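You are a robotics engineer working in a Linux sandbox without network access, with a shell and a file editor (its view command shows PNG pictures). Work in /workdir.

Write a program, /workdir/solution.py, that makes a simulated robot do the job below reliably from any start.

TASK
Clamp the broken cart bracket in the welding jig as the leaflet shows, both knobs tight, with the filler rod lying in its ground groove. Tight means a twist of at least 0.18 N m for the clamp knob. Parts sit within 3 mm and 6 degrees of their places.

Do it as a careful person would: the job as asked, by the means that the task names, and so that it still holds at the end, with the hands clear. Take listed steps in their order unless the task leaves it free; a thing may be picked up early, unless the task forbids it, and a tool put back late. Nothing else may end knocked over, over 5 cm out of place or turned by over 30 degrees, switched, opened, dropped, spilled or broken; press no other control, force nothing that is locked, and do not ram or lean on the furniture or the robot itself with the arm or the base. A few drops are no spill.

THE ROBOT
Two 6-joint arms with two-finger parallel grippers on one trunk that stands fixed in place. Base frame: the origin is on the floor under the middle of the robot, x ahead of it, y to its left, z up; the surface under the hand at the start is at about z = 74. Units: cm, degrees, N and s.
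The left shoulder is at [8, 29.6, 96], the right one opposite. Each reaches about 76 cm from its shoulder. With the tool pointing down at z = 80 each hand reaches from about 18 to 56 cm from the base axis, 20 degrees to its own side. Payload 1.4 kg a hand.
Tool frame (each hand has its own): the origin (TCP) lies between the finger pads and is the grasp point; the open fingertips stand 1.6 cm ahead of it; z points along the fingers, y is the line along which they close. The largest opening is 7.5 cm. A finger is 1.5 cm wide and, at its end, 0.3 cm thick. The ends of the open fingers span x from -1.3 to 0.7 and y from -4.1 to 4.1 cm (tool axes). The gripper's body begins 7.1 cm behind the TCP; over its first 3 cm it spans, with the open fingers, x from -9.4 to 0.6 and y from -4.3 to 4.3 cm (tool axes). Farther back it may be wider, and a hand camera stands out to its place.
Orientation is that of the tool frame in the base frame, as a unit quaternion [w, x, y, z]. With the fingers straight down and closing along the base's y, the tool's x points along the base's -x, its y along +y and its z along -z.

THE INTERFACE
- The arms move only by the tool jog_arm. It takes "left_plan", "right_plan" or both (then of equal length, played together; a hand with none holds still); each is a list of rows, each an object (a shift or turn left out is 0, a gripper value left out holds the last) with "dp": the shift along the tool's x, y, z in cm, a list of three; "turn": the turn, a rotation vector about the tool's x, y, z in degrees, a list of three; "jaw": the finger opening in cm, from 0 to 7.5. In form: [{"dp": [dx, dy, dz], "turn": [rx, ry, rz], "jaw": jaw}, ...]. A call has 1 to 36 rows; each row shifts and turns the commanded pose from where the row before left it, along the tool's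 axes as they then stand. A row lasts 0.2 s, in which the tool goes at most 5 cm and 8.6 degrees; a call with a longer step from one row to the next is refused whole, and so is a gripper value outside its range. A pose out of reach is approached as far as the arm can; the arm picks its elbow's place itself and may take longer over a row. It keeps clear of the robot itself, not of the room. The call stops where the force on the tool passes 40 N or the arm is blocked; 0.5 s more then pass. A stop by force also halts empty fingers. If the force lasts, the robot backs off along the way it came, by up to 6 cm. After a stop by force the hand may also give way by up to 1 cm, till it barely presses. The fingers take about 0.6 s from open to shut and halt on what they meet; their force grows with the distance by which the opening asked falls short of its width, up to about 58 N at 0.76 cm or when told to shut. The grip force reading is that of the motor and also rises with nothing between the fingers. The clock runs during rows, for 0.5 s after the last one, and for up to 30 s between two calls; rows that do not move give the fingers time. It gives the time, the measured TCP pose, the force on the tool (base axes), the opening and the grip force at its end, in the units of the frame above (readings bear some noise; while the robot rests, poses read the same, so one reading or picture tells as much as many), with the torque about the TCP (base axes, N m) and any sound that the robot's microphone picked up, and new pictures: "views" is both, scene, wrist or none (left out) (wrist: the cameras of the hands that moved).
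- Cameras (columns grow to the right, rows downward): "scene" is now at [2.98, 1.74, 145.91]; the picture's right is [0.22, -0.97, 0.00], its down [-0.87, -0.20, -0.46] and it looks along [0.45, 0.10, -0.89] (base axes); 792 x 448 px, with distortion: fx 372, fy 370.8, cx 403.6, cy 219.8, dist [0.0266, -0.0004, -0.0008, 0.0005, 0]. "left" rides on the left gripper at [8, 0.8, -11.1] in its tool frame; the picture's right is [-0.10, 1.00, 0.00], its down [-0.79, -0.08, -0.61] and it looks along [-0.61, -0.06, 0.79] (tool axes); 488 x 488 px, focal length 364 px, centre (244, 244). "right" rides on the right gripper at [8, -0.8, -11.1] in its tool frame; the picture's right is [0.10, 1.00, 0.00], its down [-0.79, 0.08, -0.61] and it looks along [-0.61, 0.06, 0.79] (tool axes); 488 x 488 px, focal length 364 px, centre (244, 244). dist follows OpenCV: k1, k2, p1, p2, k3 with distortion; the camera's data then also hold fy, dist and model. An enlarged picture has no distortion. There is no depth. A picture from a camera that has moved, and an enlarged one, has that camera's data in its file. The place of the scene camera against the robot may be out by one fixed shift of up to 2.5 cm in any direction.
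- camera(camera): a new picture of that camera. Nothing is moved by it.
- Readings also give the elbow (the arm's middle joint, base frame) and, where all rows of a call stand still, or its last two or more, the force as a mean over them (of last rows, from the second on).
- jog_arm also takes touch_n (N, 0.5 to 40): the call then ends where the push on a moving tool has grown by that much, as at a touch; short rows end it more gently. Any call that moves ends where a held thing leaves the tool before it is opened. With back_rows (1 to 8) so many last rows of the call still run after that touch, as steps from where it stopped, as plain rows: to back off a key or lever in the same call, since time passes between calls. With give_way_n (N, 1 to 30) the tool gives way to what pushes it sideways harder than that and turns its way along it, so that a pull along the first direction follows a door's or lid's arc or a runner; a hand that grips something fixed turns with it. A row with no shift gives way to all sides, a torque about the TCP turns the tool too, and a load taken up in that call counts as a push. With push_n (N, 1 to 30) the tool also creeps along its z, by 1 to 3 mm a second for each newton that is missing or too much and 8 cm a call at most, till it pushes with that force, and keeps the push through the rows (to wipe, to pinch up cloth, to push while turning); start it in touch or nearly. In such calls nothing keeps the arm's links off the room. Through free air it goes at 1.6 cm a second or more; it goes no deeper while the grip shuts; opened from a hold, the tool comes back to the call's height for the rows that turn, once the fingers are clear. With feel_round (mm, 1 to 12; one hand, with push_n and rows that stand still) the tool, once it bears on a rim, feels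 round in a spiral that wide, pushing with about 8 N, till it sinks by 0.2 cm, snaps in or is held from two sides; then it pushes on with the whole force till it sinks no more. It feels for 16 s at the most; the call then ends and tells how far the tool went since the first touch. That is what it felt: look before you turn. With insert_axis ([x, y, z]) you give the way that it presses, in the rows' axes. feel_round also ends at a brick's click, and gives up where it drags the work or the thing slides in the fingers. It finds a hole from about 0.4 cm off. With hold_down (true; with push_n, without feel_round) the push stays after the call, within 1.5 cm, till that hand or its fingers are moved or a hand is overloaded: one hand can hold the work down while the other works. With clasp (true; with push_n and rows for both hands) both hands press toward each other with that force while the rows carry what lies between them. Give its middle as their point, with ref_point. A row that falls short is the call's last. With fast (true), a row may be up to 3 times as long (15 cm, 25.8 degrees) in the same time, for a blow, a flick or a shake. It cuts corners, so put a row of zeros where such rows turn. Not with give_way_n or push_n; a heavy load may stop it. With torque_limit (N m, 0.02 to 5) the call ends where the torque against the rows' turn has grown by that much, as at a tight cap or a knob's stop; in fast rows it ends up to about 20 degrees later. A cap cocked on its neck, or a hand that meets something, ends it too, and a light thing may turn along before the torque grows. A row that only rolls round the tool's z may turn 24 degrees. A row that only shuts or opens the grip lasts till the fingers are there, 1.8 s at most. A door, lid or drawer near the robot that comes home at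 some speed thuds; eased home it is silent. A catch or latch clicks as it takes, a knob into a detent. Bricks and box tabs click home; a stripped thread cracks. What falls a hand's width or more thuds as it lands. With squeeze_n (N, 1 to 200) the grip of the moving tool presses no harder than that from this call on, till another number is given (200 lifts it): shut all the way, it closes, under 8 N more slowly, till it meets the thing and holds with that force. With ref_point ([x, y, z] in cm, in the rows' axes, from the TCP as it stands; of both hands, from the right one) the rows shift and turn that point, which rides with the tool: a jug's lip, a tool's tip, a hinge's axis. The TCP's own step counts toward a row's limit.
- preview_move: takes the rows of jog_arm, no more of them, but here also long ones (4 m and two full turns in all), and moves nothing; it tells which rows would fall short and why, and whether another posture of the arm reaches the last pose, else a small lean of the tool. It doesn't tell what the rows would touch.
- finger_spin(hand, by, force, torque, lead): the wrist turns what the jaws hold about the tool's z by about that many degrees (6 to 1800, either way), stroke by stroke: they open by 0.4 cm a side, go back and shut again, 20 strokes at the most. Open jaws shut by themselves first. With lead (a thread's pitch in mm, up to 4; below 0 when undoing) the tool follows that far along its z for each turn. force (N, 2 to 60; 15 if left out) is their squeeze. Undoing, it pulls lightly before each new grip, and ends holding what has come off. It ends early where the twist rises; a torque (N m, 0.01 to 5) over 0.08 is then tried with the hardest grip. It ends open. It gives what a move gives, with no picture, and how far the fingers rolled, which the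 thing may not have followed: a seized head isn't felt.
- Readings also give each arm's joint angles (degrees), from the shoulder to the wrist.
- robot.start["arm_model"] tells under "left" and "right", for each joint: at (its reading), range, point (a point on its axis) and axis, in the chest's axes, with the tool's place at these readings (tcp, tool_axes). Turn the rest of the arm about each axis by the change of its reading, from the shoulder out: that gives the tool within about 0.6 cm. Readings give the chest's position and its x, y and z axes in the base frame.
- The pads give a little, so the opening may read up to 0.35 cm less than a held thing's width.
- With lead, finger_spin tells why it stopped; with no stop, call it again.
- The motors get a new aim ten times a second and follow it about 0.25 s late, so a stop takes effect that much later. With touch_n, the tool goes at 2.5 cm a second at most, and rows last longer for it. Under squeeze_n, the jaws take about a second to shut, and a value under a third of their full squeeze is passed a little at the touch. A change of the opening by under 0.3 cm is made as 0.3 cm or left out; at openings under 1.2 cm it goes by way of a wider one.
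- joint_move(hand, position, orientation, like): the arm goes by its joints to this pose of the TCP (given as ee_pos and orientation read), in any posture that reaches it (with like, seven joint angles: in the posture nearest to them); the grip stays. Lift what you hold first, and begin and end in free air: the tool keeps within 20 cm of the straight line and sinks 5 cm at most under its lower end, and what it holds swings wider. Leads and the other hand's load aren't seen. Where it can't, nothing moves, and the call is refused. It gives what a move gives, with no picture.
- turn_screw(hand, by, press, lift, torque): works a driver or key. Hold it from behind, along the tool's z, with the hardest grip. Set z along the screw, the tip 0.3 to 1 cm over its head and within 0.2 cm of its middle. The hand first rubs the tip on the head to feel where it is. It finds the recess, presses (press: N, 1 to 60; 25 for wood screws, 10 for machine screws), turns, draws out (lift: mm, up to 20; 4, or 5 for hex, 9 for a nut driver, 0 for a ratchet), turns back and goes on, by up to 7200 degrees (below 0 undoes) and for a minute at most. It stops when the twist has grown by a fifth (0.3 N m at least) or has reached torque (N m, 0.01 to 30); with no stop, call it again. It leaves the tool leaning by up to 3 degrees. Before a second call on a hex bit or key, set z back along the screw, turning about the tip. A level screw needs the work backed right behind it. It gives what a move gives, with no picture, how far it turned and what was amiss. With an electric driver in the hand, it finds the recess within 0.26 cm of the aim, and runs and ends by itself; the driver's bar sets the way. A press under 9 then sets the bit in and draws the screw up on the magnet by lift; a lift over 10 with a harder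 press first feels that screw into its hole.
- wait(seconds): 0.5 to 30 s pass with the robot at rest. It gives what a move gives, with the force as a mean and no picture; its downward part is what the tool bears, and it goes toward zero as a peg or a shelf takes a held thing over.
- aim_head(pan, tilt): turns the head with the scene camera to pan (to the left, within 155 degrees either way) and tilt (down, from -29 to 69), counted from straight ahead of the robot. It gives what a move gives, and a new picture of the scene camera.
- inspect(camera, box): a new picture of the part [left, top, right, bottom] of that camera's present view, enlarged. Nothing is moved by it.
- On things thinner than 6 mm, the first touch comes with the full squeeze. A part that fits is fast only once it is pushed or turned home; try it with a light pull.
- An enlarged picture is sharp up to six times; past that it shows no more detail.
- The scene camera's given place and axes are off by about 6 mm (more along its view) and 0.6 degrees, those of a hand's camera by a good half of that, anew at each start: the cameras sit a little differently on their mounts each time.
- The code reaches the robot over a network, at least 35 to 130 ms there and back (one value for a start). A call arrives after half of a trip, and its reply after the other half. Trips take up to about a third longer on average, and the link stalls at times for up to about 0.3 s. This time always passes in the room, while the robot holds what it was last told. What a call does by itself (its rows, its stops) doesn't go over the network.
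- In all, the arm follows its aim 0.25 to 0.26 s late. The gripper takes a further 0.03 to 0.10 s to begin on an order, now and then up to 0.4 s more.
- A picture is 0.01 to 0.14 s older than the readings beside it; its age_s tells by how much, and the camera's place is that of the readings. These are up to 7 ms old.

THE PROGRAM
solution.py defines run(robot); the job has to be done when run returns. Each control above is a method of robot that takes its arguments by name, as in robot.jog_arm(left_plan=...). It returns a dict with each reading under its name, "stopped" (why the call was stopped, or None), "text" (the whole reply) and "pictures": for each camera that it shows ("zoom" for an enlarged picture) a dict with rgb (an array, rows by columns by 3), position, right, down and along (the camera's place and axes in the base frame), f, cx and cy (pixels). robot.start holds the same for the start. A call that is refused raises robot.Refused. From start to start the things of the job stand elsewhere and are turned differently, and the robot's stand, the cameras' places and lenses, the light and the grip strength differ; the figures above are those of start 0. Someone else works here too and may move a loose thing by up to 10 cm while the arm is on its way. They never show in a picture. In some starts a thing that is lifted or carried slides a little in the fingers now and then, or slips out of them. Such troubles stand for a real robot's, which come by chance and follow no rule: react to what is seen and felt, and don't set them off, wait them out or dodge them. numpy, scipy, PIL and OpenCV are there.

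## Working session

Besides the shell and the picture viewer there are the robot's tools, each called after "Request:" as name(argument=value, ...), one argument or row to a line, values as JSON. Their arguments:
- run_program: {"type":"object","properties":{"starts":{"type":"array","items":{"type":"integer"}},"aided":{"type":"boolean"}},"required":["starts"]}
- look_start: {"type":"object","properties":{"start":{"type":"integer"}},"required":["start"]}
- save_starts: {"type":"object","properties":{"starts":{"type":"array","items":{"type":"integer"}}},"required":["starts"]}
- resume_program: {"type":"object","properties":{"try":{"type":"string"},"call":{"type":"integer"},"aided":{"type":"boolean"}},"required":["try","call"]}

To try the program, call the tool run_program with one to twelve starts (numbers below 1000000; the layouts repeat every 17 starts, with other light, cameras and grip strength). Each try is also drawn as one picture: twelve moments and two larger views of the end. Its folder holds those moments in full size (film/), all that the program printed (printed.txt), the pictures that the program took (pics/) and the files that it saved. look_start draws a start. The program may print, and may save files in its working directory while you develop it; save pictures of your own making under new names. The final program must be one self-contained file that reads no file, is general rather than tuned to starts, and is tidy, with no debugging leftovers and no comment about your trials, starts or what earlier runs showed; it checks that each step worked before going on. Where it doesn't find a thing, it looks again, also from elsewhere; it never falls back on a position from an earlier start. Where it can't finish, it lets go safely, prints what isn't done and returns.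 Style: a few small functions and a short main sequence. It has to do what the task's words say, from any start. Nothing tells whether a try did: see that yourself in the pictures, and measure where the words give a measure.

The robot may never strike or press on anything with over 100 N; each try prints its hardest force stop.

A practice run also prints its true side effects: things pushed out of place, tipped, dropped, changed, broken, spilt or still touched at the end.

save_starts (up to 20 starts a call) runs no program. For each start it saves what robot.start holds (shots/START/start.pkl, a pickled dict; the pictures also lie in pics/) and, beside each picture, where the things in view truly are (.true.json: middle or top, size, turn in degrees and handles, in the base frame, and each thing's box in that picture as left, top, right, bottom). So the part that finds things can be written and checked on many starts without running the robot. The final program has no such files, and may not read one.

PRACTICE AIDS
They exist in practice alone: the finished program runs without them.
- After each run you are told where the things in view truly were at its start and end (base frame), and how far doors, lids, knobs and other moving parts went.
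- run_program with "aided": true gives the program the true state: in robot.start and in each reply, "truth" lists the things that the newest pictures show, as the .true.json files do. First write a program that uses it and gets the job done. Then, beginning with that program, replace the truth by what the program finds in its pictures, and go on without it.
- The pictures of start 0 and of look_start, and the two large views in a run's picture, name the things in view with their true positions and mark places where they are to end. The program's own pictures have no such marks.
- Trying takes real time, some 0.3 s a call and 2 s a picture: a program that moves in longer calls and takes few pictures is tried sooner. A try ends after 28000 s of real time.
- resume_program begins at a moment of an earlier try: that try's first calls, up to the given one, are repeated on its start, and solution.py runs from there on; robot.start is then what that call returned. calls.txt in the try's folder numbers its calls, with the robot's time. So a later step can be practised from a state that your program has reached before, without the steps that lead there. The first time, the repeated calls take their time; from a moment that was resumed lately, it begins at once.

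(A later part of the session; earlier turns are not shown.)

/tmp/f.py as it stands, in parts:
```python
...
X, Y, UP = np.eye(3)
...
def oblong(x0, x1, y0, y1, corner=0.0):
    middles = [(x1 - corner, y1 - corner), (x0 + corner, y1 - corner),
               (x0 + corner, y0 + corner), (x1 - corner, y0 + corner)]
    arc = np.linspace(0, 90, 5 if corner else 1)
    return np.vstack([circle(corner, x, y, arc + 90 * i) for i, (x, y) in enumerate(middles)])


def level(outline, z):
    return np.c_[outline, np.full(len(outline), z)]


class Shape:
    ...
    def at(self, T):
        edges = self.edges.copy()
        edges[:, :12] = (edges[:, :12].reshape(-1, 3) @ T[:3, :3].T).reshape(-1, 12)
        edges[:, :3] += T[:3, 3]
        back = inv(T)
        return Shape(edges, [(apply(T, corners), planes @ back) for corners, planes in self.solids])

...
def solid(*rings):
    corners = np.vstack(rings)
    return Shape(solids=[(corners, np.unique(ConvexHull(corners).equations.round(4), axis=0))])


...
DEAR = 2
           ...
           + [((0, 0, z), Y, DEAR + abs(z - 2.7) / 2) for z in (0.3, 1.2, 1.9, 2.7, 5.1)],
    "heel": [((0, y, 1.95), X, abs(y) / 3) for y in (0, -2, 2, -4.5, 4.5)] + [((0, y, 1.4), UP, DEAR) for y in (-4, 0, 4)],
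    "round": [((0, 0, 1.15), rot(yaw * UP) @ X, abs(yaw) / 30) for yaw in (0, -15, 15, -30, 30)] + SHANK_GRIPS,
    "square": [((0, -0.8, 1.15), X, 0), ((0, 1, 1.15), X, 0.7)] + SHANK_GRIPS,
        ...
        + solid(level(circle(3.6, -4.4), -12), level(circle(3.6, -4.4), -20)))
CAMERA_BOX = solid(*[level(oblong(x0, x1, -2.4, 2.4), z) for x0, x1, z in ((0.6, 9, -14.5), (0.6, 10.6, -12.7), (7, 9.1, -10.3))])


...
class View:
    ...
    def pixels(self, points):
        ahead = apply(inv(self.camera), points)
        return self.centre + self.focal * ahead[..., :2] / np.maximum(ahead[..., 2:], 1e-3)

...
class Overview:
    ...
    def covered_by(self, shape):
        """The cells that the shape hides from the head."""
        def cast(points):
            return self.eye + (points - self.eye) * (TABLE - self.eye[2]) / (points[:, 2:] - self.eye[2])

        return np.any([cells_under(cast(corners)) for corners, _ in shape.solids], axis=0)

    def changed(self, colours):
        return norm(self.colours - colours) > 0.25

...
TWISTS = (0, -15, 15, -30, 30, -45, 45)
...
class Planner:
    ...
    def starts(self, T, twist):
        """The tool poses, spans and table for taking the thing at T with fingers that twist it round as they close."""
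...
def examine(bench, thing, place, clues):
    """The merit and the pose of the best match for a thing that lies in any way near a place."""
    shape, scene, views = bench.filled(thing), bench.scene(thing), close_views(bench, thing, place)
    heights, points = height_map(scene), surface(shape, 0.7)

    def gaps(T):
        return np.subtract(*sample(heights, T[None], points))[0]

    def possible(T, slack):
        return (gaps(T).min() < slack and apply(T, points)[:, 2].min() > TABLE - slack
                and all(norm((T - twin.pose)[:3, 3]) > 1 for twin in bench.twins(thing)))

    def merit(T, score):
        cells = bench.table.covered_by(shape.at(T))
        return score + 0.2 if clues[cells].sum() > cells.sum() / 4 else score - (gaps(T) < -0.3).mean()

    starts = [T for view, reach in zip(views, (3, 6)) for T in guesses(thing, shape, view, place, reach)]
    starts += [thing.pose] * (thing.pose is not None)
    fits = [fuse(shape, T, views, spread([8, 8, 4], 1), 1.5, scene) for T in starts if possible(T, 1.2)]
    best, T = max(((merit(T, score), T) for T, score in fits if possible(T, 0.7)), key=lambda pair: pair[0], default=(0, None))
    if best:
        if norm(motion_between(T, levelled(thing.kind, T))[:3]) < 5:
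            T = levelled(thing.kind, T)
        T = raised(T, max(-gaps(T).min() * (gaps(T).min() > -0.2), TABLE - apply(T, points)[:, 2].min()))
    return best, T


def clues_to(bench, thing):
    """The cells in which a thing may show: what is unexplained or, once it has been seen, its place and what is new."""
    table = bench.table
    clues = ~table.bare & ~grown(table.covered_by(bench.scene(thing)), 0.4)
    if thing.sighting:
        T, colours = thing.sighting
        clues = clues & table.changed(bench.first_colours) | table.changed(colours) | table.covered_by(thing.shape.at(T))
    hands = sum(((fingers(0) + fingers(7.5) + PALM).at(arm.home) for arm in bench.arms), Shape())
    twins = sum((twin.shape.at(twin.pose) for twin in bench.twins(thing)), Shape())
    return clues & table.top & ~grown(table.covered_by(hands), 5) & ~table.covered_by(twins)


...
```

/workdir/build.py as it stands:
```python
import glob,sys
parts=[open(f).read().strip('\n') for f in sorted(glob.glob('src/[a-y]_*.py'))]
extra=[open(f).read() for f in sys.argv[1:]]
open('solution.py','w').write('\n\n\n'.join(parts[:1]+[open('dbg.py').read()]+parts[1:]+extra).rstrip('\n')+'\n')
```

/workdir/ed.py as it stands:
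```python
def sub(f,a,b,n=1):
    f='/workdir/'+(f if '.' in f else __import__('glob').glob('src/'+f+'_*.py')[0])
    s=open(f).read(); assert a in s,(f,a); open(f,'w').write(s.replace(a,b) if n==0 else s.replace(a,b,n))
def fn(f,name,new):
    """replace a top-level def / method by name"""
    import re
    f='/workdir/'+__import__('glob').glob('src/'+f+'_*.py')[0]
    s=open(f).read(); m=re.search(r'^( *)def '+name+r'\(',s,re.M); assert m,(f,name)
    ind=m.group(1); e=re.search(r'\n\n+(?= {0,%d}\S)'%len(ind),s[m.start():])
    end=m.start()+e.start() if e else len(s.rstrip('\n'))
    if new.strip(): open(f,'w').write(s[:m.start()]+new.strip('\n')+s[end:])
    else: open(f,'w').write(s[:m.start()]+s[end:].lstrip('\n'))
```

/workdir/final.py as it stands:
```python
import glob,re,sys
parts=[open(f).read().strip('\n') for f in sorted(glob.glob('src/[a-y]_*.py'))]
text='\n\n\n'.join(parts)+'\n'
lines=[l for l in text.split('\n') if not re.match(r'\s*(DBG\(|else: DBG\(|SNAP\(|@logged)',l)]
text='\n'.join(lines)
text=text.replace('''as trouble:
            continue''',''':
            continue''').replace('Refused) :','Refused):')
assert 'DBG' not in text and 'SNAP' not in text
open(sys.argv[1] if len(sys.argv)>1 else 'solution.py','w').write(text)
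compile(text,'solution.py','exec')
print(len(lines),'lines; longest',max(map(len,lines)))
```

```bash
cd /workdir; cat src/d_vision.py src/e_survey.py
```

```text
# ---------------------------------------------------------------- pictures

BORDER = 150


class View:
    """A picture, the pose of its camera, how far that may be off, and what is known to stand in the way."""

    def __init__(self, picture, camera=None, slack=0.4):
        self.image = cv2.GaussianBlur(picture["rgb"].astype(np.float32), (0, 0), 0.7)
        self.gain = 150 / max(float(np.percentile(self.image, 95)), 30)
        self.image *= self.gain
        self.size = np.array(self.image.shape[1::-1])
        self.focal, self.centre = picture["f"], np.array([picture["cx"], picture["cy"]]) - 0.5
        self.camera = camera_pose(picture) if camera is None else camera
        self.slack, self.screen, self.maps = slack, Shape(), []

    def pixels(self, points):
        ahead = apply(inv(self.camera), points)
        return self.centre + self.focal * ahead[..., :2] / np.maximum(ahead[..., 2:], 1e-3)

    def ground(self, pixel, z):
        """The point at height z that a pixel shows."""
        ray = self.camera[:3, :3] @ np.r_[(pixel - self.centre) / self.focal, 1]
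        return self.camera[:3, 3] + ray * (z - self.camera[2, 3]) / ray[2]

    def colours(self, pixels):
        pixels = pixels.astype(np.float32)
        return cv2.remap(self.image, pixels[..., 0], pixels[..., 1], cv2.INTER_LINEAR, borderMode=cv2.BORDER_REPLICATE)

    def inside(self, pixels, border=3):
        return ((pixels > border) & (pixels < self.size - 1 - border)).all(-1)

    def scale(self, point):
        """Pixels to the cm at this point."""
        return self.focal / norm(point - self.camera[:3, 3])

    def visible(self, shape, others=Shape()):
        """The rows of the shape's edges that show in the picture."""
        edges, eye = shape.edges, self.camera[:3, 3]
        sight = eye - edges[:, :3]
        first, second = (sight * edges[:, 6:9]).sum(1) > 0, (sight * edges[:, 9:12]).sum(1) > 0
        edges = edges[((first ^ second) | (first & (edges[:, 12] > 0))) & self.inside(self.pixels(edges[:, :3]))]
        for screen, margin in ((shape, -0.03), (others, -0.03), (self.screen, 0.1)):
            edges = edges[~screen.hides(edges[:, :3], eye, margin)]
        return edges

    def trace(self, edges, T=np.eye(4)):
        """The places, pixels, picture normals and weights of edge rows at pose T."""
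        points = apply(T, edges[:, :3])
        pixels = self.pixels(points)
        along = 100 * (self.pixels(points + 0.01 * edges[:, 3:6] @ T[:3, :3].T) - pixels)
        return points, pixels, unit(along) @ [[0, 1], [-1, 0]], np.minimum(norm(along) * edges[:, 13] / 3, 1)

    def find_edges(self, pixels, normals, reach):
        """How many pixels along each normal the picture's edge lies, and how clear it is (0 to 1)."""
        steps = np.arange(-int(reach) - 3, int(reach) + 4)
        lines = pixels[:, None] + steps[:, None] * normals[:, None]
        sideways = (normals @ [[0, -1], [1, 0]])[:, None]
        profile = sum(self.colours(lines + s * sideways) for s in (-1.5, 0, 1.5)) / 3
        slope = norm(profile[:, 2:] - profile[:, :-2]) / np.sqrt(3)
        before, here, after = slope[:, :-2], slope[:, 1:-1], slope[:, 2:]
        peaks = np.where((here >= before) & (here > after), here, 0)
        best = np.arange(len(pixels)), (peaks * np.exp(-1.4 * (steps[2:-2] / reach) ** 2)).argmax(1)
        between = (after - before)[best] / np.maximum(2 * (2 * here - before - after)[best], 1e-3)
        return steps[2:-2][best[1]] + np.clip(between, -0.5, 0.5), peaks[best] ** 2 / (peaks[best] ** 2 + 64)

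    def edge_maps(self):
        """How much each pixel looks like an edge, for eight directions, with a border around the picture."""
        if not self.maps:
            image = cv2.GaussianBlur(self.image, (0, 0), 0.8)
            dx, dy = cv2.Sobel(image, -1, 1, 0) / 4, cv2.Sobel(image, -1, 0, 1) / 4
            slopes = [norm(dx * c + dy * s) for c, s in circle(1, angles=np.arange(8) * 22.5).astype(np.float32)]
            clear = [np.maximum(slopes[k] - slopes[k - 4], 0) ** 2 for k in range(8)]
            self.maps = [np.pad(cv2.GaussianBlur(m / (m + 150), (0, 0), 1.5), BORDER, constant_values=0.1) for m in clear]
        return self.maps

    def best_shift(self, edges, reach):
        """The shift in pixels that lays the most of these edge rows on edges of the picture, and its score."""
        _, pixels, normals, weights = self.trace(edges[::1 + len(edges) // 250])
        maps, reach = self.edge_maps(), min(reach, BORDER)
        directions = np.round(np.arctan2(normals[:, 1], normals[:, 0]) * 8 / np.pi).astype(int) % 8
        corners, total = pixels.round().astype(int) + BORDER - reach, np.zeros((2 * reach + 1,) * 2, np.float32)
        for (u, v), direction, weight in zip(corners.tolist(), directions.tolist(), weights.tolist()):
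            total += weight * maps[direction][v:v + 2 * reach + 1, u:u + 2 * reach + 1]
        _, score, _, place = cv2.minMaxLoc(total)
        return np.array(place) - reach, score / (weights.sum() + 1)


def camera_pose(picture):
    axes = np.array([picture["right"], picture["down"], picture["along"]]).T
    return pose(picture["position"], Rotation.from_matrix(axes).as_matrix())


def fit(shape, expected, views, covariance, reach=0.4, others=Shape(), start=None):
    """Lay the shape's edges on those of the pictures, near a pose that is known with that covariance.

    Gives the pose, the share of the edges that agree, and the information that the pictures hold.
    """
    T, prior = expected if start is None else start, np.linalg.inv(covariance)
    for step, narrowing in enumerate((1, 1, 0.7, 0.5, 0.35, 0.25, 0.15, 0.1, 0.1)):
        if step in (0, 3):
            seen = [Shape(view.visible(shape.at(T), others)).at(inv(T)).edges for view in views]
        information, pull, agreeing, total = np.zeros((6, 6)), prior @ motion_between(T, expected), 0, 5
        for view, edges in zip(views, seen):
            if len(edges):
                points, pixels, normals, weights = view.trace(edges, T)
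                span = max(2.5, reach * narrowing * view.scale(points.mean(0)))
                offsets, clear = view.find_edges(pixels, normals, span)
                rates = 100 * ((view.pixels(points[:, None] + 0.01 * np.eye(3)) - pixels[:, None]) * normals[:, None]).sum(2)
                slopes = np.c_[np.radians(np.cross(points - T[:3, 3], rates)), rates]
                trust = weights * clear / (1 + (2 * offsets / span) ** 2) ** 2
                information += slopes.T @ (slopes * trust[:, None])
                pull += slopes.T @ (trust * offsets)
                agreeing, total = agreeing + weights @ (clear * (abs(offsets) < 1.5)), total + weights.sum()
        T = moved(T, np.linalg.solve(information + prior, pull))
    return T, agreeing / total, information


def sweep(shape, expected, view, covariance, distance, turns=(0,), others=Shape()):
    """Like fit, for a shape that may be that far off across the picture, and turned in it."""
    place, sight = expected[:3, 3], unit(expected[:3, 3] - view.camera[:3, 3])
    depth, starts = apply(inv(view.camera), place)[2], [expected]
    for turn in turns:
        T = moved(expected, np.r_[turn * sight, 0, 0, 0])
        edges = view.visible(shape.at(T), others)
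        if len(edges):
            shift, _ = view.best_shift(edges, int(distance * view.scale(place)))
            starts.append(pose(view.camera[:3, :2] @ shift * depth / view.focal) @ T)
    fits = [fit(shape, expected, [view], covariance, 0.3 + distance / 10, others, T) for T in starts]
    return max(fits, key=lambda result: result[1])


def fuse(shape, expected, views, covariance, distance, others=Shape()):
    """Like sweep for several pictures, whose cameras may each be a little off. Gives the pose and its score."""
    T, opinions = expected, {}
    for view in views + views:
        if view in opinions:
            seen, score, information = fit(shape, T, [view], spread(2, 0.2), 0.25, others)
        else:
            seen, score, information = sweep(shape, T, view, covariance, distance, others=others)
        sight = np.r_[0, 0, 0, seen[:3, 3] - view.camera[:3, 3]] / 200
        doubt = np.linalg.inv(information / 6 + 1e-3 * np.eye(6)) + spread(0.3, view.slack) + np.outer(sight, sight)
        opinions[view] = seen, np.linalg.inv(doubt), score
        weighed = [(expected, np.linalg.inv(covariance), 0), *opinions.values()]
        pull = sum(weight @ motion_between(T, seen) for seen, weight, _ in weighed)
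        T = moved(T, np.linalg.solve(sum(weight for _, weight, _ in weighed), pull))
    return T, np.mean([score for _, _, score in opinions.values()])


def search(shape, period, view, place, reach):
    """The likeliest poses, at any heading, of a shape that lies within reach of a place on the table."""
    middle, scale = shape.middle(), view.scale(np.r_[place, TABLE])
    step = np.degrees(5 / (scale * norm(shape.corners() - middle)[..., None].max()))
    pixel = view.pixels(np.r_[place, TABLE])
    found = []
    for yaw in np.linspace(0, period, int(period / step) + 1, endpoint=False):
        def showing_at(pixel):
            return flat(*view.ground(pixel, TABLE + middle[2]), yaw) @ pose(-middle)

        edges = view.visible(shape.at(showing_at(pixel)))
        if len(edges) > 10:
            shift, score = view.best_shift(edges, int(reach * scale))
            found.append((score, showing_at(pixel + shift)))
    return sorted(found, key=lambda item: -item[0])


def enlarge(robot, camera, whole, point, width):
    """A new picture of what lies within this width around a point, out of a camera's whole view."""
    size = whole.size * np.clip(width * whole.scale(point) / whole.size[1], 1 / 6, 1)
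    corner = np.clip(whole.pixels(point) - size / 2, 0, whole.size - size)
    box = [int(round(n)) for n in (*corner, *(corner + size))]
    return robot.inspect(camera=camera, box=box)["pictures"]["zoom"]
# ---------------------------------------------------------------- the table as the head sees it

CELL = 0.25
CORNER = np.array([0.0, -66.0])
CELLS = np.stack(np.mgrid[CORNER[0]:92:CELL, CORNER[1]:66:CELL], -1)
NEAR = norm(abs(CELLS) - (6, 30)) < 80    # the cells that an arm may get to
TINTS = {"wood": (0, 0), "red": (0.62, -0.2), "copper": (0.32, -0.28), "blue": (-0.57, 0.68),
         "grey": (-0.16, 0.31), "green": (-0.85, -0.3)}
TRUNK = np.where(CELLS[..., 0] < 15.3, 85.0, TABLE)    # the height of the plate that the arms stand on
ON_TABLE = spread([0.01, 0.01, 4], [0.5, 0.5, 0.02])


def cells_under(points):
    mask = np.zeros(CELLS.shape[:2], np.uint8)
    hull = cv2.convexHull(((points[:, 1::-1] - CORNER[::-1]) * 16 / CELL).round().astype(np.int32))
    return cv2.fillConvexPoly(mask, hull, 1, shift=4) > 0


def height_map(shape):
    heights = np.full(CELLS.shape[:2], TABLE)
    for corners, _ in shape.solids:
        cells = cells_under(corners)
        heights[cells] = np.maximum(heights[cells], corners[:, 2].max())
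    return heights


def distances(mask):
    return cv2.distanceTransform((~mask).astype(np.uint8), cv2.DIST_L2, 3) * CELL


def grown(mask, distance):
    return distances(mask) <= distance


class Overview:
    """Pictures of the whole table, and the colour of each of its cells."""

    def __init__(self, views):
        self.views, self.eye = views, views[0].camera[:3, 3]
        points = np.dstack([CELLS, np.full(CELLS.shape[:2], TABLE)])
        rgb = np.zeros(points.shape, np.float32)
        for view in views:
            pixels = view.pixels(points)
            rgb = np.where(view.inside(pixels, 1)[..., None], view.colours(pixels) / view.gain, rgb)
        self.colours = logs = np.log(cv2.GaussianBlur(rgb, (0, 0), 0.6) + 4)
        tint = logs[..., ::2] - logs[..., 1:2]
        middle = (abs(CELLS - (44, 0)) < (14, 40)).all(-1)
        tint -= np.median(tint[middle], 0)
        nearest = norm(tint[..., None, :] - np.array(list(TINTS.values()))).argmin(-1)
        self.masks = {name: nearest == k for k, name in enumerate(TINTS)}
        plain = ((norm(cv2.GaussianBlur(tint, (0, 0), 1)) < 0.13)
                 & (ndimage.gaussian_gradient_magnitude(logs[..., 1], 2) < 0.035))
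        patches, _ = ndimage.label(~grown(~plain, 0.3))
        bright = logs[..., 1] > np.median(logs[middle, 1]) - 0.25
        table = np.bincount(patches[bright], minlength=patches.max() + 1) * CELL ** 2 > 60
        self.bare = grown(table[patches] & (patches > 0), 0.8)
        self.top = cells_under(CELLS[self.bare])

    def covered_by(self, shape):
        """The cells that the shape hides from the head."""
        def cast(points):
            return self.eye + (points - self.eye) * (TABLE - self.eye[2]) / (points[:, 2:] - self.eye[2])

        return np.any([cells_under(cast(corners)) for corners, _ in shape.solids], axis=0)

    def changed(self, colours):
        return norm(self.colours - colours) > 0.25

    def view_of(self, point):
        return min(self.views, key=lambda view: abs(view.pixels(point) / view.size - 0.5).max())

    def spots(self, mask, size, bare=0.35):
        """The middles of the patches of a mask that are about this wide, with that share of bare table around."""
        def share(cells, width):
            return cv2.GaussianBlur(cells.astype(np.float32), (0, 0), width / CELL, borderType=cv2.BORDER_REPLICATE)

        density = share(mask, size / 2) - share(mask, 2 * size)
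        peaks = (density == ndimage.maximum_filter(density, int(2 * size / CELL))) & (density > 0.1)
        return CELLS[peaks & (share(self.bare, 2 * size) >= bare) & NEAR]

    def find(self, kind, shape, taken):
        """The pose of a thing that stands upright on the table outside the taken cells, or None."""
        colour = ~self.bare if kind in HOLDERS else self.masks[COLOUR.get(kind, "grey")]
        best = (0.55, None)
        for spot in self.spots(colour & ~grown(taken, 0.4), 2):
            view = self.view_of(np.r_[spot, TABLE])
            for _, T in search(shape, PERIOD.get(kind, 360), view, spot, 3.2)[:2]:
                T, score, _ = fit(shape, T, self.views, ON_TABLE)
                cells = self.covered_by(shape.at(T))
                if score > best[0] and taken[cells].mean() < 0.3 and colour[cells].mean() > 0.4:
                    best = (score, T)
        DBG('   found', kind, best[0], None if best[1] is None else (best[1][:2, 3], round(heading(best[1]))))
        return best[1]

    def clutter(self, known):
        """A safe height for every cell, for what stands there besides the known things."""
        unknown = ~self.bare & ~grown(known, 1.3)
        unknown = grown(~grown(~unknown, 0.6), 0.8)
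        wide = grown(~grown(~unknown, 7), 10) & unknown
        heights = TABLE + np.where(wide, 40.0, np.where(unknown, 6.0, 0.0))
        front = (self.bare[:, abs(CELLS[0, :, 1]) < 30].mean(1) > 0.3).argmax() + int(1.5 / CELL)
        heights[:front] = TABLE + 40 * wide[front + int(4 / CELL)] * (abs(CELLS[0, :, 1]) > 40)
        return np.maximum(heights, TRUNK)
```

```bash
cd /workdir; cat src/h_plan.py; cat st.py; cat dbg.py
```

```text
# ---------------------------------------------------------------- planning

TALL = TABLE + 20
PINCH = np.array([-0.15, 0, 1.1])
TWISTS = (0, -15, 15, -30, 30, -45, 45)
# The hand comes to `start` in the thing's frame, where the thing spans that much, and holds it with `grasp`.
Move = collections.namedtuple("Move", "cost thing arm start span opening grasp width end final", defaults=[None] * 9)


def surface(shape, spacing):
    """Points all over the solids of a shape."""
    points = np.vstack([a + share * (corners - a) for corners, _ in shape.solids
                        for a in corners for share in np.linspace(0, 0.5, 7)])
    points = np.vstack([shape.corners(), points])
    return points[np.unique((points / spacing).round(), axis=0, return_index=True)[1]]


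def widened(heights, distance):
    size = 2 * round(distance / CELL) + 1
    return cv2.dilate(heights, cv2.getStructuringElement(cv2.MORPH_ELLIPSE, (size, size)))


def sample(heights, poses, points):
    """For each pose and each of its points: the point's height, and the height of what stands there."""
    places = poses[:, :3, :3] @ points.T + poses[:, :3, 3:]
    cells = [np.clip(((places[:, k] - CORNER[k]) / CELL + 0.5).astype(int), 0, heights.shape[k] - 1) for k in (0, 1)]
    return places[:, 2], heights[cells[0], cells[1]]


def room(heights, poses, points):
    return np.subtract(*sample(heights, poses, points)).min(1)


def shifted(poses, shifts):
    poses = poses.copy()
    poses[:, :3, 3] += shifts
    return poses


BODY = surface(PALM + CAMERA_BOX, 3)
TIPS = {s: surface(finger, 0.7) for s, finger in FINGERS.items()}


def finger_room(heights, tools, openings):
    return np.minimum(*(room(heights, shifted(tools, s * np.c_[openings] / 2 * tools[:, :3, 1]), tips)
                        for s, tips in TIPS.items()))


def centred(tools, shape):
    """Tool poses shifted to the middle of what lies between their fingers, and its width; inf if the palm hits."""
    x, y, z = ((shape.edges[::2, :3] - tools[:, None, :3, 3]) @ tools[:, :3, :3]).T
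    between = (z < 1.7) & (x < 0.7) & (x > 0.728 * z - 2)
    low, high = np.where(between, y, 9).min(0), np.where(between, y, -9).max(0)
    hit = ((z < -4.5) & (x < 1.2) | (z < -8.5)).any(0) | (high < low)
    return shifted(tools, np.c_[low + high] / 2 * tools[:, :3, 1]), np.where(hit, np.inf, high - low)


def pinching(point, yaw, tilt):
    """The tool pose that pinches a point over the ground, with the fingertips a little lower."""
    T = tool((0, 0, 0), yaw, tilt)
    height = max(point[2] - 0.75, 0.05) - apply(T, FINGERS[1].corners())[:, 2].min()
    return pose((*(point - apply(T, PINCH))[:2], height)) @ T


@functools.cache
def grasps_for(kind, fallen):
    """Tool poses in a part's frame, with their widths and prices, for each way in which it may lie."""
    rows = []
    for rest, (point, axis, price) in itertools.product(rests(kind, fallen), GRIPS[kind]):
        closing = rest[:3, :3] @ axis
        if abs(closing[2]) < 0.1:
            grasps = [inv(rest) @ pinching(apply(rest, np.array(point)), bearing(closing) + side, tilt)
                      for side in (-90, 90) for tilt in (*range(-40, 56, 5), 58)]
            grasps, widths = centred(np.array(grasps), SHAPES[kind])
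            rows += [(grasp, width, price) for grasp, width in zip(grasps, widths) if width < widths.min() + 0.1]
    return [np.array(column) for column in zip(*rows)]


class Planner:
    """Chooses the hand and the grasp for a thing, from what the arms reach and what stands in the way.

    A table of costs has a row for each arm and a column for each grasp.
    """

    def __init__(self, bench, thing):
        self.bench, self.thing, self.points = bench, thing, surface(thing.shape, 0.7)
        self.heights = {distance: widened(bench.heights(thing), distance) for distance in (0.25, 0.75, 1.5)}
        own = thing.seen and grown(cells_under(apply(thing.pose, self.points)), 2.5)
        self.free = distances((self.heights[0.25] > TABLE + 0.1) | ~(bench.table.bare | own))

    def costs(self, tools, widths, rises, lean=0.45):
        """The table for these tool poses, which the hand comes down to from that much higher."""
        table = np.full((2, len(tools)), np.inf)
        rows = np.flatnonzero((tools[:, 2, 2] < -0.17) & (abs(tools[:, 2, 1]) < lean) & (widths < 6.5))
        rows = rows[finger_room(self.heights[0.25], tools[rows], widths[rows] + 0.5) > -0.05]
        rows = rows[room(self.heights[0.75], tools[rows], BODY) > 0.25]
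        if len(rows):
            tools, above = tools[rows], shifted(tools, np.c_[rises] * UP)[rows]
            spare = np.array([np.minimum(arm.spare(tools), arm.spare(above)) for arm in self.bench.arms])
            table[:, rows] = (np.where(spare > 0.3, 4 * np.exp(-abs(spare) / 1.5), np.inf)
                              + ((np.degrees(np.arcsin(-tools[:, 2, 0])) - 18) / 42) ** 2
                              + 0.7 * (finger_room(self.heights[0.75], tools, widths[rows] + 0.5) < -0.05)
                              + 1.0 * (room(self.heights[1.5], tools, BODY) < 1.5)
                              + 0.2 * np.maximum(20 - (tools[:, 0, :3] @ BODY.T).min(1) - tools[:, 0, 3], 0))
        return table

    def lying_costs(self, T, tools=None, widths=None):
        """The table for the thing lying at a pose: with its grasps, or with these tool poses."""
        tools, widths = (T @ self.grasps, self.widths) if tools is None else (tools, widths)
        return self.costs(tools, widths, apply(T, self.points)[:, 2].max() + 4 - tools[:, 2, 3])

    def goal_costs(self, goal, rise):
        turns = (0, -STROKE / 2, -STROKE) if self.thing.kind == "knob" else (0,)
        tables = [self.costs(goal @ flat(yaw=turn) @ self.grasps, self.widths, rise) for turn in turns]
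        steep = abs((goal @ self.grasps)[:, 2, 0]) > 0.83
        return np.max(tables, axis=0) + 10 * steep

    def spots(self, fallen):
        """Poses on free parts of the table in which the thing could be put down."""
        good = (self.free > 3) & (abs(CELLS - (40, 0)) < (17, 36)).all(-1)
        places = CELLS[good][np.argsort(-self.free[good])]
        places = places[np.unique(places // 10, axis=0, return_index=True)[1]]
        yaws = range(0, 360 if fallen else PERIOD.get(self.thing.kind, 360), 30)
        spots = np.reshape([flat(*place, TABLE, yaw) @ rest for rest in rests(self.thing.kind, fallen)
                            for place in places for yaw in yaws], (-1, 4, 4))
        return spots[sample(self.free, spots, self.points)[1].min(1) > 1.5]

    def onward(self, spots, goal_table):
        """For each spot, the table for putting the thing down there and for all the moves that follow."""
        tables = np.array([self.lying_costs(spot) for spot in spots])
        tables += 3 * (spots[:, 2, 2, None, None] < 0.9)
        ends = goal_table
        for _ in range(3):
            onward = tables + 2 + (tables + self.prices + ends).min((1, 2), keepdims=True)
            ends = np.minimum(goal_table, onward.min(0))
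        return onward

    def starts(self, T, twist):
        """The tool poses, spans and table for taking the thing at T with fingers that twist it round as they close."""
        tools = T @ self.grasps
        twisted = flat(yaw=twist) @ tools
        tools, spans = centred(shifted(twisted, ((tools - twisted) @ np.r_[PINCH, 1])[:, :3]), self.thing.shape.at(T))
        table = self.lying_costs(T, tools, spans + 0.5 * bool(twist)) + self.prices + abs(twist) / 10
        if twist:
            table[:, room(self.heights[0.25], tools @ np.linalg.inv(self.grasps), self.points) < -0.3] = np.inf
        return tools, spans, table

    def cheapest(self, twists, ends, tables, final):
        """The best move to one of these ends that the arm confirms it can reach."""
        tools, spans, starts = map(np.array, zip(*(self.starts(self.thing.pose, twist) for twist in twists)))
        for _ in range(80):
            totals = starts.min(0) + tables.min(0)
            side, k = np.unravel_index(totals.argmin(), totals.shape)
            arm, t, n = self.bench.arms[side], starts[:, side, k].argmin(), tables[:, side, k].argmin()
            if totals[side, k] == np.inf:
                break
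            openings = spans[t, k] + np.array([0.7, 1.2, 1.8])
            opening = openings[(finger_room(self.heights[0.25], tools[t, [k] * 2], openings[1:]) > -0.05).sum()]
            if not confirmed(arm, tools[t, k], opening):
                starts[t, side, k] = np.inf
            elif not confirmed(arm, ends[n] @ self.grasps[k], self.widths[k] + 1.5):
                tables[n, side, k] = np.inf
            else:
                return Move(totals[side, k], self.thing, arm, inv(self.thing.pose) @ tools[t, k], spans[t, k],
                            opening, self.grasps[k], self.widths[k], ends[n], final)
        return Move(np.inf)

    def push(self, turn, aside, remaining):
        """The best move that pushes the thing with shut fingers to where they can take it. Pushed aside, it swings."""
        T, middle = self.thing.pose, self.thing.shape.middle()
        way = flat(*apply(T, middle)[:2], TABLE, heading(T) + turn)
        points = apply(inv(way) @ T, self.points)
        lever, inertia = aside * points[:, 1].max(), points[:, :2].var(0).sum()
        step = way @ flat(*np.array([inertia, 0, 0, -np.degrees(lever)]) / (inertia + lever ** 2)) @ inv(way)
        path = np.array([np.linalg.matrix_power(step, n) @ T for n in range(1, 4 if aside else 6)])
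        if (room(-widened(-self.heights[0.25], 0.5), path, self.points).min() > -0.3
                and sample(self.free * ~grown(~self.bench.table.top, 3), path, middle[None])[1][-1] > 0.7):
            tools = np.array([pinching(np.array([0, lever, 1.05]), yaw, tilt)
                              for yaw in range(0, 360, 90) for tilt in (0, 15, 30, 40, 45, 50)])
            tips = np.array([apply(each, np.vstack(list(TIPS.values()))) for each in tools])
            front = np.where(tips[..., 2] < points[:, 2].max() + 0.3, tips[..., 0], -np.inf).max(1)
            starts = inv(T) @ way @ shifted(tools, np.outer(points[:, 0].min() - 0.5 - front, X))
            table = np.maximum(*(self.costs(shifted(T @ starts, share * ((path[-1] - T) @ starts)[:, :3, 3]),
                                            np.full(len(starts), -0.5), 5) for share in (0, 1.1)))
            if table.min() < np.inf:
                table += 3 + bool(turn % 90) + min((self.starts(path[-1], twist)[2] + remaining).min() for twist in TWISTS)
            for side, k in zip(*np.unravel_index(table.argsort(None)[:4], table.shape)):
                if table[side, k] < np.inf and confirmed(self.bench.arms[side], T @ starts[k], 0):
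                    return Move(table[side, k], self.thing, self.bench.arms[side], starts[k], end=path[-1])
        return Move(np.inf)

    def pull(self, arm, side, remaining):
        """The move that draws a far knob nearer by its rim. On its side the hand reaches farthest."""
        T = self.thing.pose
        out = flat(*T[:3, 3], bearing(T[:3, 3] - arm.base))
        tools = np.array([out @ tool((-back, 0, 2.5), -90 * side, 0, 68 * side) for back in (3.4, 1.8, 6, 9, 12)])
        end = pose(-8 * out[:3, 0]) @ T
        cost = self.costs(tools, np.full(len(tools), 2.5), 5, 1)[self.bench.arms.index(arm)].max()
        cost += 1 + (self.lying_costs(end) + self.prices + remaining).min()
        if cost < np.inf and confirmed(arm, tools[1], 3):
            return Move(cost, self.thing, arm, inv(T) @ tools[0], opening=3, end=end)
        return Move(np.inf)

    def plan(self, goals, rise):
        """The next move toward one of the goals: straight there, to a spot for a new grasp, a pull or a push."""
        fallen = self.thing.pose[2, 2] < 0.9
        self.grasps, self.widths, prices = grasps_for(self.thing.kind, fallen)
        self.prices = np.array([prices, prices], float)
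        for arm, grasp in self.thing.failed:
            self.prices[self.bench.arms.index(arm)] += abs(self.grasps - grasp).max((1, 2)) < 0.3
        tables = np.array([np.where(prices < DEAR, self.goal_costs(goal, rise), np.inf) for goal in goals])
        moves = [self.cheapest([0], goals, tables, True)]
        spots = self.spots(fallen)
        if moves[0].cost > 4.5 and len(spots):
            onward = self.onward(spots, np.min(tables, axis=0))
            moves.append(self.cheapest(TWISTS, spots, onward, False))
            remaining = np.min([*tables, *onward], axis=0)
            if self.thing.kind == "knob" and not self.thing.astray():
                moves += [self.pull(arm, side, remaining) for arm in self.bench.arms for side in (1, -1)]
            if min(move.cost for move in moves) == np.inf and self.thing.pose[2, 3] < TABLE + 3 and not self.thing.seat:
                moves += [self.push(turn, aside, remaining) for turn in range(0, 360, 30)
                          for aside in ((0,) if turn % 90 else (0, -0.8, 0.8))]
        return min(moves, key=lambda move: move.cost)


def confirmed(arm, T, opening):
    """Whether the arm's own check lets it come down to a tool pose, with room toward the trunk for this opening."""
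    margin = (0.6 + abs(T[0, 1]) * max(opening - arm.opening, 0) / 2) * (T[0, 3] < 38)
    return arm.reaches([pose((-margin, 0, z)) @ arm.reading_for(T) for z in (4, -0.3)])


def goal_poses(bench, kind, goal):
    """The poses of a part that fill its place, from where the fingers let go of it."""
    yaws = range(0, 36, 12) if kind == "knob" else range(0, 360, 360 if kind == "pin" else PERIOD.get(kind, 360))
    return [bench.jig @ pose(RELEASE.get(kind, 0)) @ goal @ flat(yaw=yaw) for yaw in yaws]


def route(bench, arm, target):
    """The poses of a way up, across and down to a tool pose, around what is too tall to pass over; or None."""
    def between(T, near, far):
        out = (T[:3, 3] - arm.base) * (1, 1, 0)
        return pose(unit(out) * np.clip(norm(out), near, far) - out) @ T

    load = [apply(arm.load.hold, surface(arm.load.shape, 1))] if arm.load else []
    points = np.vstack([BODY, *(tips + 3.75 * s * Y for s, tips in TIPS.items()), *load])
    heights, walls, routes = widened(bench.heights(arm.load), 2.5), distances(bench.clutter >= TALL), []
    for limits in ((), (30, 54), (34, 47), (36, 40)):
        ends = [arm.pose, *(between(T, *limits) for T in (arm.pose, target) if limits), target]
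        path = np.array([T for A, B in zip(ends, ends[1:]) for T in [A, *path_between(A, B, 0.5)]])
        own, under = sample(heights, path, points)
        cruise = (path[:, 2, 3] + np.where(under < TALL, under + 3 - own, -20).max(1)).max()
        elbows = posture(arm.side, arm.reading_for(path))[0][:, 2]
        gaps = np.minimum(sample(walls, path, points)[1].min(1), sample(walls, np.eye(4)[None], elbows)[1][0] - 6)
        risk = (np.maximum(3 - gaps, 0) ** 2).sum()
        routes.append((risk, [raised(T, max(0, cruise - T[2, 3])) for T in ends] + [target]))
    routes.sort(key=lambda pair: pair[0])
    for risk, ends in routes:
        DBG('   travel', arm.name, tool_numbers(target), 'risk', risk, len(ends), 'cruise', ends[-2][2, 3])
        if risk < routes[0][0] + 8 and arm.reaches(arm.way(ends)):
            return ends


def travel(bench, arm, target, **options):
    ends = route(bench, arm, target)
    if not (ends and arm.move(*ends, **options)):
        raise Trouble(f"the {arm.name} arm did not get to where it should")


def go_home(bench, arm):
    travel(bench, arm, arm.home)
    arm.grip(3)
import sys,glob,re
for f in sorted(glob.glob(f'runs/{sys.argv[1]}_start*/dbg.txt'),key=lambda f:int(f.split('start')[1].split('/')[0])):
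    out=[];cur=None
    for l in open(f):
        l=l.split('] ',1)[-1].strip()
        if l.startswith('STEP'): w=l.split(); out.append(f' {w[1][:3]}.{w[2][0]}')
        elif l.startswith('FETCH'): out.append(' FETCH')
        elif l.startswith('at '): out.append('+')
        elif l.startswith('put down'): out.append('v')
        elif l.startswith('TROUBLE'): out.append(f'!({l[8:].replace("the ","")})')
        elif l.startswith('DROP'): out.append('DROP')
        elif l.startswith('NOT on'): out.append('N')
        elif l.startswith('UNSEATED'): out.append('U')
        elif l.startswith('Traceback'): out.append('CRASH')
        elif l.startswith('stop') and 'torque grew' not in l: out.append('S')
    print(f.split('start')[1].split('/')[0]+':',''.join(out))
import pickle, time, os, traceback
np.set_printoptions(precision=2, suppress=True, linewidth=200)
_N = [0]; _OUT = []; _ROBOT = [None]; _T0 = time.time()
def _draw(view, shapes, scale=1.5):
    im=cv2.resize(np.clip(view.image[:,:,::-1]*1.3,0,255).astype(np.uint8),None,fx=scale,fy=scale,interpolation=cv2.INTER_CUBIC)
    for i,s in enumerate(shapes):
        uv=view.pixels(view.visible(s,sum([x for x in shapes if x is not s],Shape()))[:,:3])
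        for p in (uv+0.5)*scale-0.5: cv2.circle(im,tuple((p*16).round().astype(int).tolist()),8,[(0,255,0),(0,255,255),(255,0,255),(255,255,0)][i%4],-1,cv2.LINE_AA,4)
    return im
def DBG(*a, view=None, views=(), shapes=()):
    r=_ROBOT[0]
    line=f'[{len(r.log)-1} {time.time()-_T0:.0f}s] '+' '.join(f'{x:.2f}' if isinstance(x,(float,np.floating)) else str(x) for x in a)
    for v in ([view] if view is not None else views):
        _N[0]+=1; cv2.imwrite(f'd{_N[0]:03d}.jpg',_draw(v,shapes),[1,88]); line+=f' d{_N[0]:03d}'
    _OUT.append(line)
class Log:
    def __init__(s,robot):
        s.r=robot; s.Refused=robot.Refused; s.start=robot.start; s.log=[('start',{},s.strip(robot.start))]; s.spent={}; s.truth={}
    def strip(s,r):
        return {k:({c:{a:b for a,b in p.items() if a!='rgb'} for c,p in v.items()} if k=='pictures' else v) for k,v in r.items()}
    def __getattr__(s,n):
        f=getattr(s.r,n)
        def g(**k):
            t=time.time(); r=f(**k); s.log.append((n,k,s.strip(r))); e=s.spent.setdefault(n,[0,0]); e[0]+=1; e[1]+=time.time()-t
            if r.get('stopped'): DBG('   stop',n,r['stopped'])
            return r
        return g
def logged(f):
    def run(robot):
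        robot=_ROBOT[0]=Log(robot)
        try: f(robot)
        except Exception: DBG(traceback.format_exc()); print(traceback.format_exc()[-600:])
        finally:
            DBG('spent',{k:(v[0],round(v[1])) for k,v in robot.spent.items()})
            pickle.dump(robot.log,open('log.pkl','wb')); open('dbg.txt','w').write('\n'.join(_OUT)+'\n')
    return run
class _P(pickle.Pickler):
    def persistent_id(s,o):
        if isinstance(o,Log): return 'robot'
        if isinstance(o,type) and globals().get(o.__name__) is o and o.__module__==_P.__module__: return 'class:'+o.__name__
        if isinstance(o,Shape):
            for k,v in SHAPES.items():
                if v is o: return 'shape:'+k
        if isinstance(o,np.ndarray) and o.size>100000 and not (s.big and o.shape[:2]==CELLS.shape[:2]): return 'big'
        if isinstance(o,list) and o and isinstance(o[0],np.ndarray) and o[0].size>100000: return 'big'
def SNAP(tag,*objects,big=False):
    n=len(_ROBOT[0].log)
    with open(f'snap_{n:04d}_{tag}.pkl','wb') as f:
        p=_P(f); p.big=big; p.dump(objects)
```

```bash
cd /workdir; python3 - <<'E'
from ed import *
sub('c','''for y in (0, -2, 2, -4.5, 4.5)] + [((0, y, 1.4), UP, DEAR) for y in (-4, 0, 4)],''','''for y in (0, -2, 2, -4.5, 4.5)]
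            + [((0, y, 1.4), UP, DEAR) for y in (-4, 0, 4)],''')
sub('c','''CAMERA_BOX = solid(*[level(oblong(x0, x1, -2.4, 2.4), z) for x0''','''CAMERA_BOX = solid(*[level(oblong(x0, x1, -2.4, 2.4), z)
                     for x0''')
sub('d','''BORDER, constant_values=0.1) for m in clear]''','''BORDER, constant_values=0.1)
                         for m in clear]''')
sub('d','''                rates = 100 * ((view.pixels(points[:, None] + 0.01 * np.eye(3)) - pixels[:, None]) * normals[:, None]).sum(2)
''','''                shifts = view.pixels(points[:, None] + 0.01 * np.eye(3)) - pixels[:, None]
                rates = 100 * (shifts * normals[:, None]).sum(2)
''')
sub('h','''                table += 3 + bool(turn % 90) + min((self.starts(path[-1], twist)[2] + remaining).min() for twist in TWISTS)
''','''                table += min((self.starts(path[-1], twist)[2] + remaining).min() for twist in TWISTS)
                table += 3 + bool(turn % 90)
''')
sub('k','''    best, T = max(((merit(T, score), T) for T, score in fits if possible(T, 0.7)), key=lambda pair: pair[0], default=(0, None))
''','''    merits = [(merit(T, score), T) for T, score in fits if possible(T, 0.7)]
    best, T = max(merits, key=lambda pair: pair[0], default=(0, None))
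''')
sub('k','''        clues = clues & table.changed(bench.first_colours) | table.changed(colours) | table.covered_by(thing.shape.at(T))
''','''        clues &= table.changed(bench.first_colours)
        clues |= table.changed(colours) | table.covered_by(thing.shape.at(T))
''')
E
python3 final.py /tmp/f.py; python3 - <<'E'
import ast,re,collections
src=open('/tmp/f.py').read(); t=ast.parse(src)
names=collections.Counter(re.findall(r'[A-Za-z_]\w*',src))
for n in ast.walk(t):
    if isinstance(n,(ast.FunctionDef,ast.ClassDef)) and names[n.name]<2: print('unused def',n.name)
for n in t.body:
    if isinstance(n,ast.Assign):
        for x in ast.walk(n):
            if isinstance(x,ast.Name) and isinstance(x.ctx,ast.Store) and names[x.id]<2: print('unused global',x.id)
for f in ast.walk(t):
    if isinstance(f,ast.FunctionDef):
        st={x.id for x in ast.walk(f) if isinstance(x,ast.Name) and isinstance(x.ctx,ast.Store)}|{a.arg for a in f.args.args}
        ld={x.id for x in ast.walk(f) if isinstance(x,ast.Name) and isinstance(x.ctx,ast.Load)}
        for v in st-ld-{'_','self'}: print('unused local',f.name,v)
attrs=collections.Counter(x.attr for x in ast.walk(t) if isinstance(x,ast.Attribute) and isinstance(x.ctx,ast.Load))
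for x in ast.walk(t):
    if isinstance(x,ast.Attribute) and isinstance(x.ctx,ast.Store) and not attrs[x.attr]: print('unused attr',x.attr)
E
```

```text
1770 lines; longest 120
unused def run
unused def __add__
unused attr force
```

```bash
cd /workdir; sed -i 's/|SNAP\\(|@logged)/|SNAP\\(|@logged|self\\.force =)/' final.py; grep -n "re.match" final.py; python3 final.py /tmp/f.py; grep -n "force" /tmp/f.py; python3 build.py
```

```text
4:lines=[l for l in text.split('\n') if not re.match(r'\s*(DBG\(|else: DBG\(|SNAP\(|@logged|self\.force =)',l)]
1769 lines; longest 120
```

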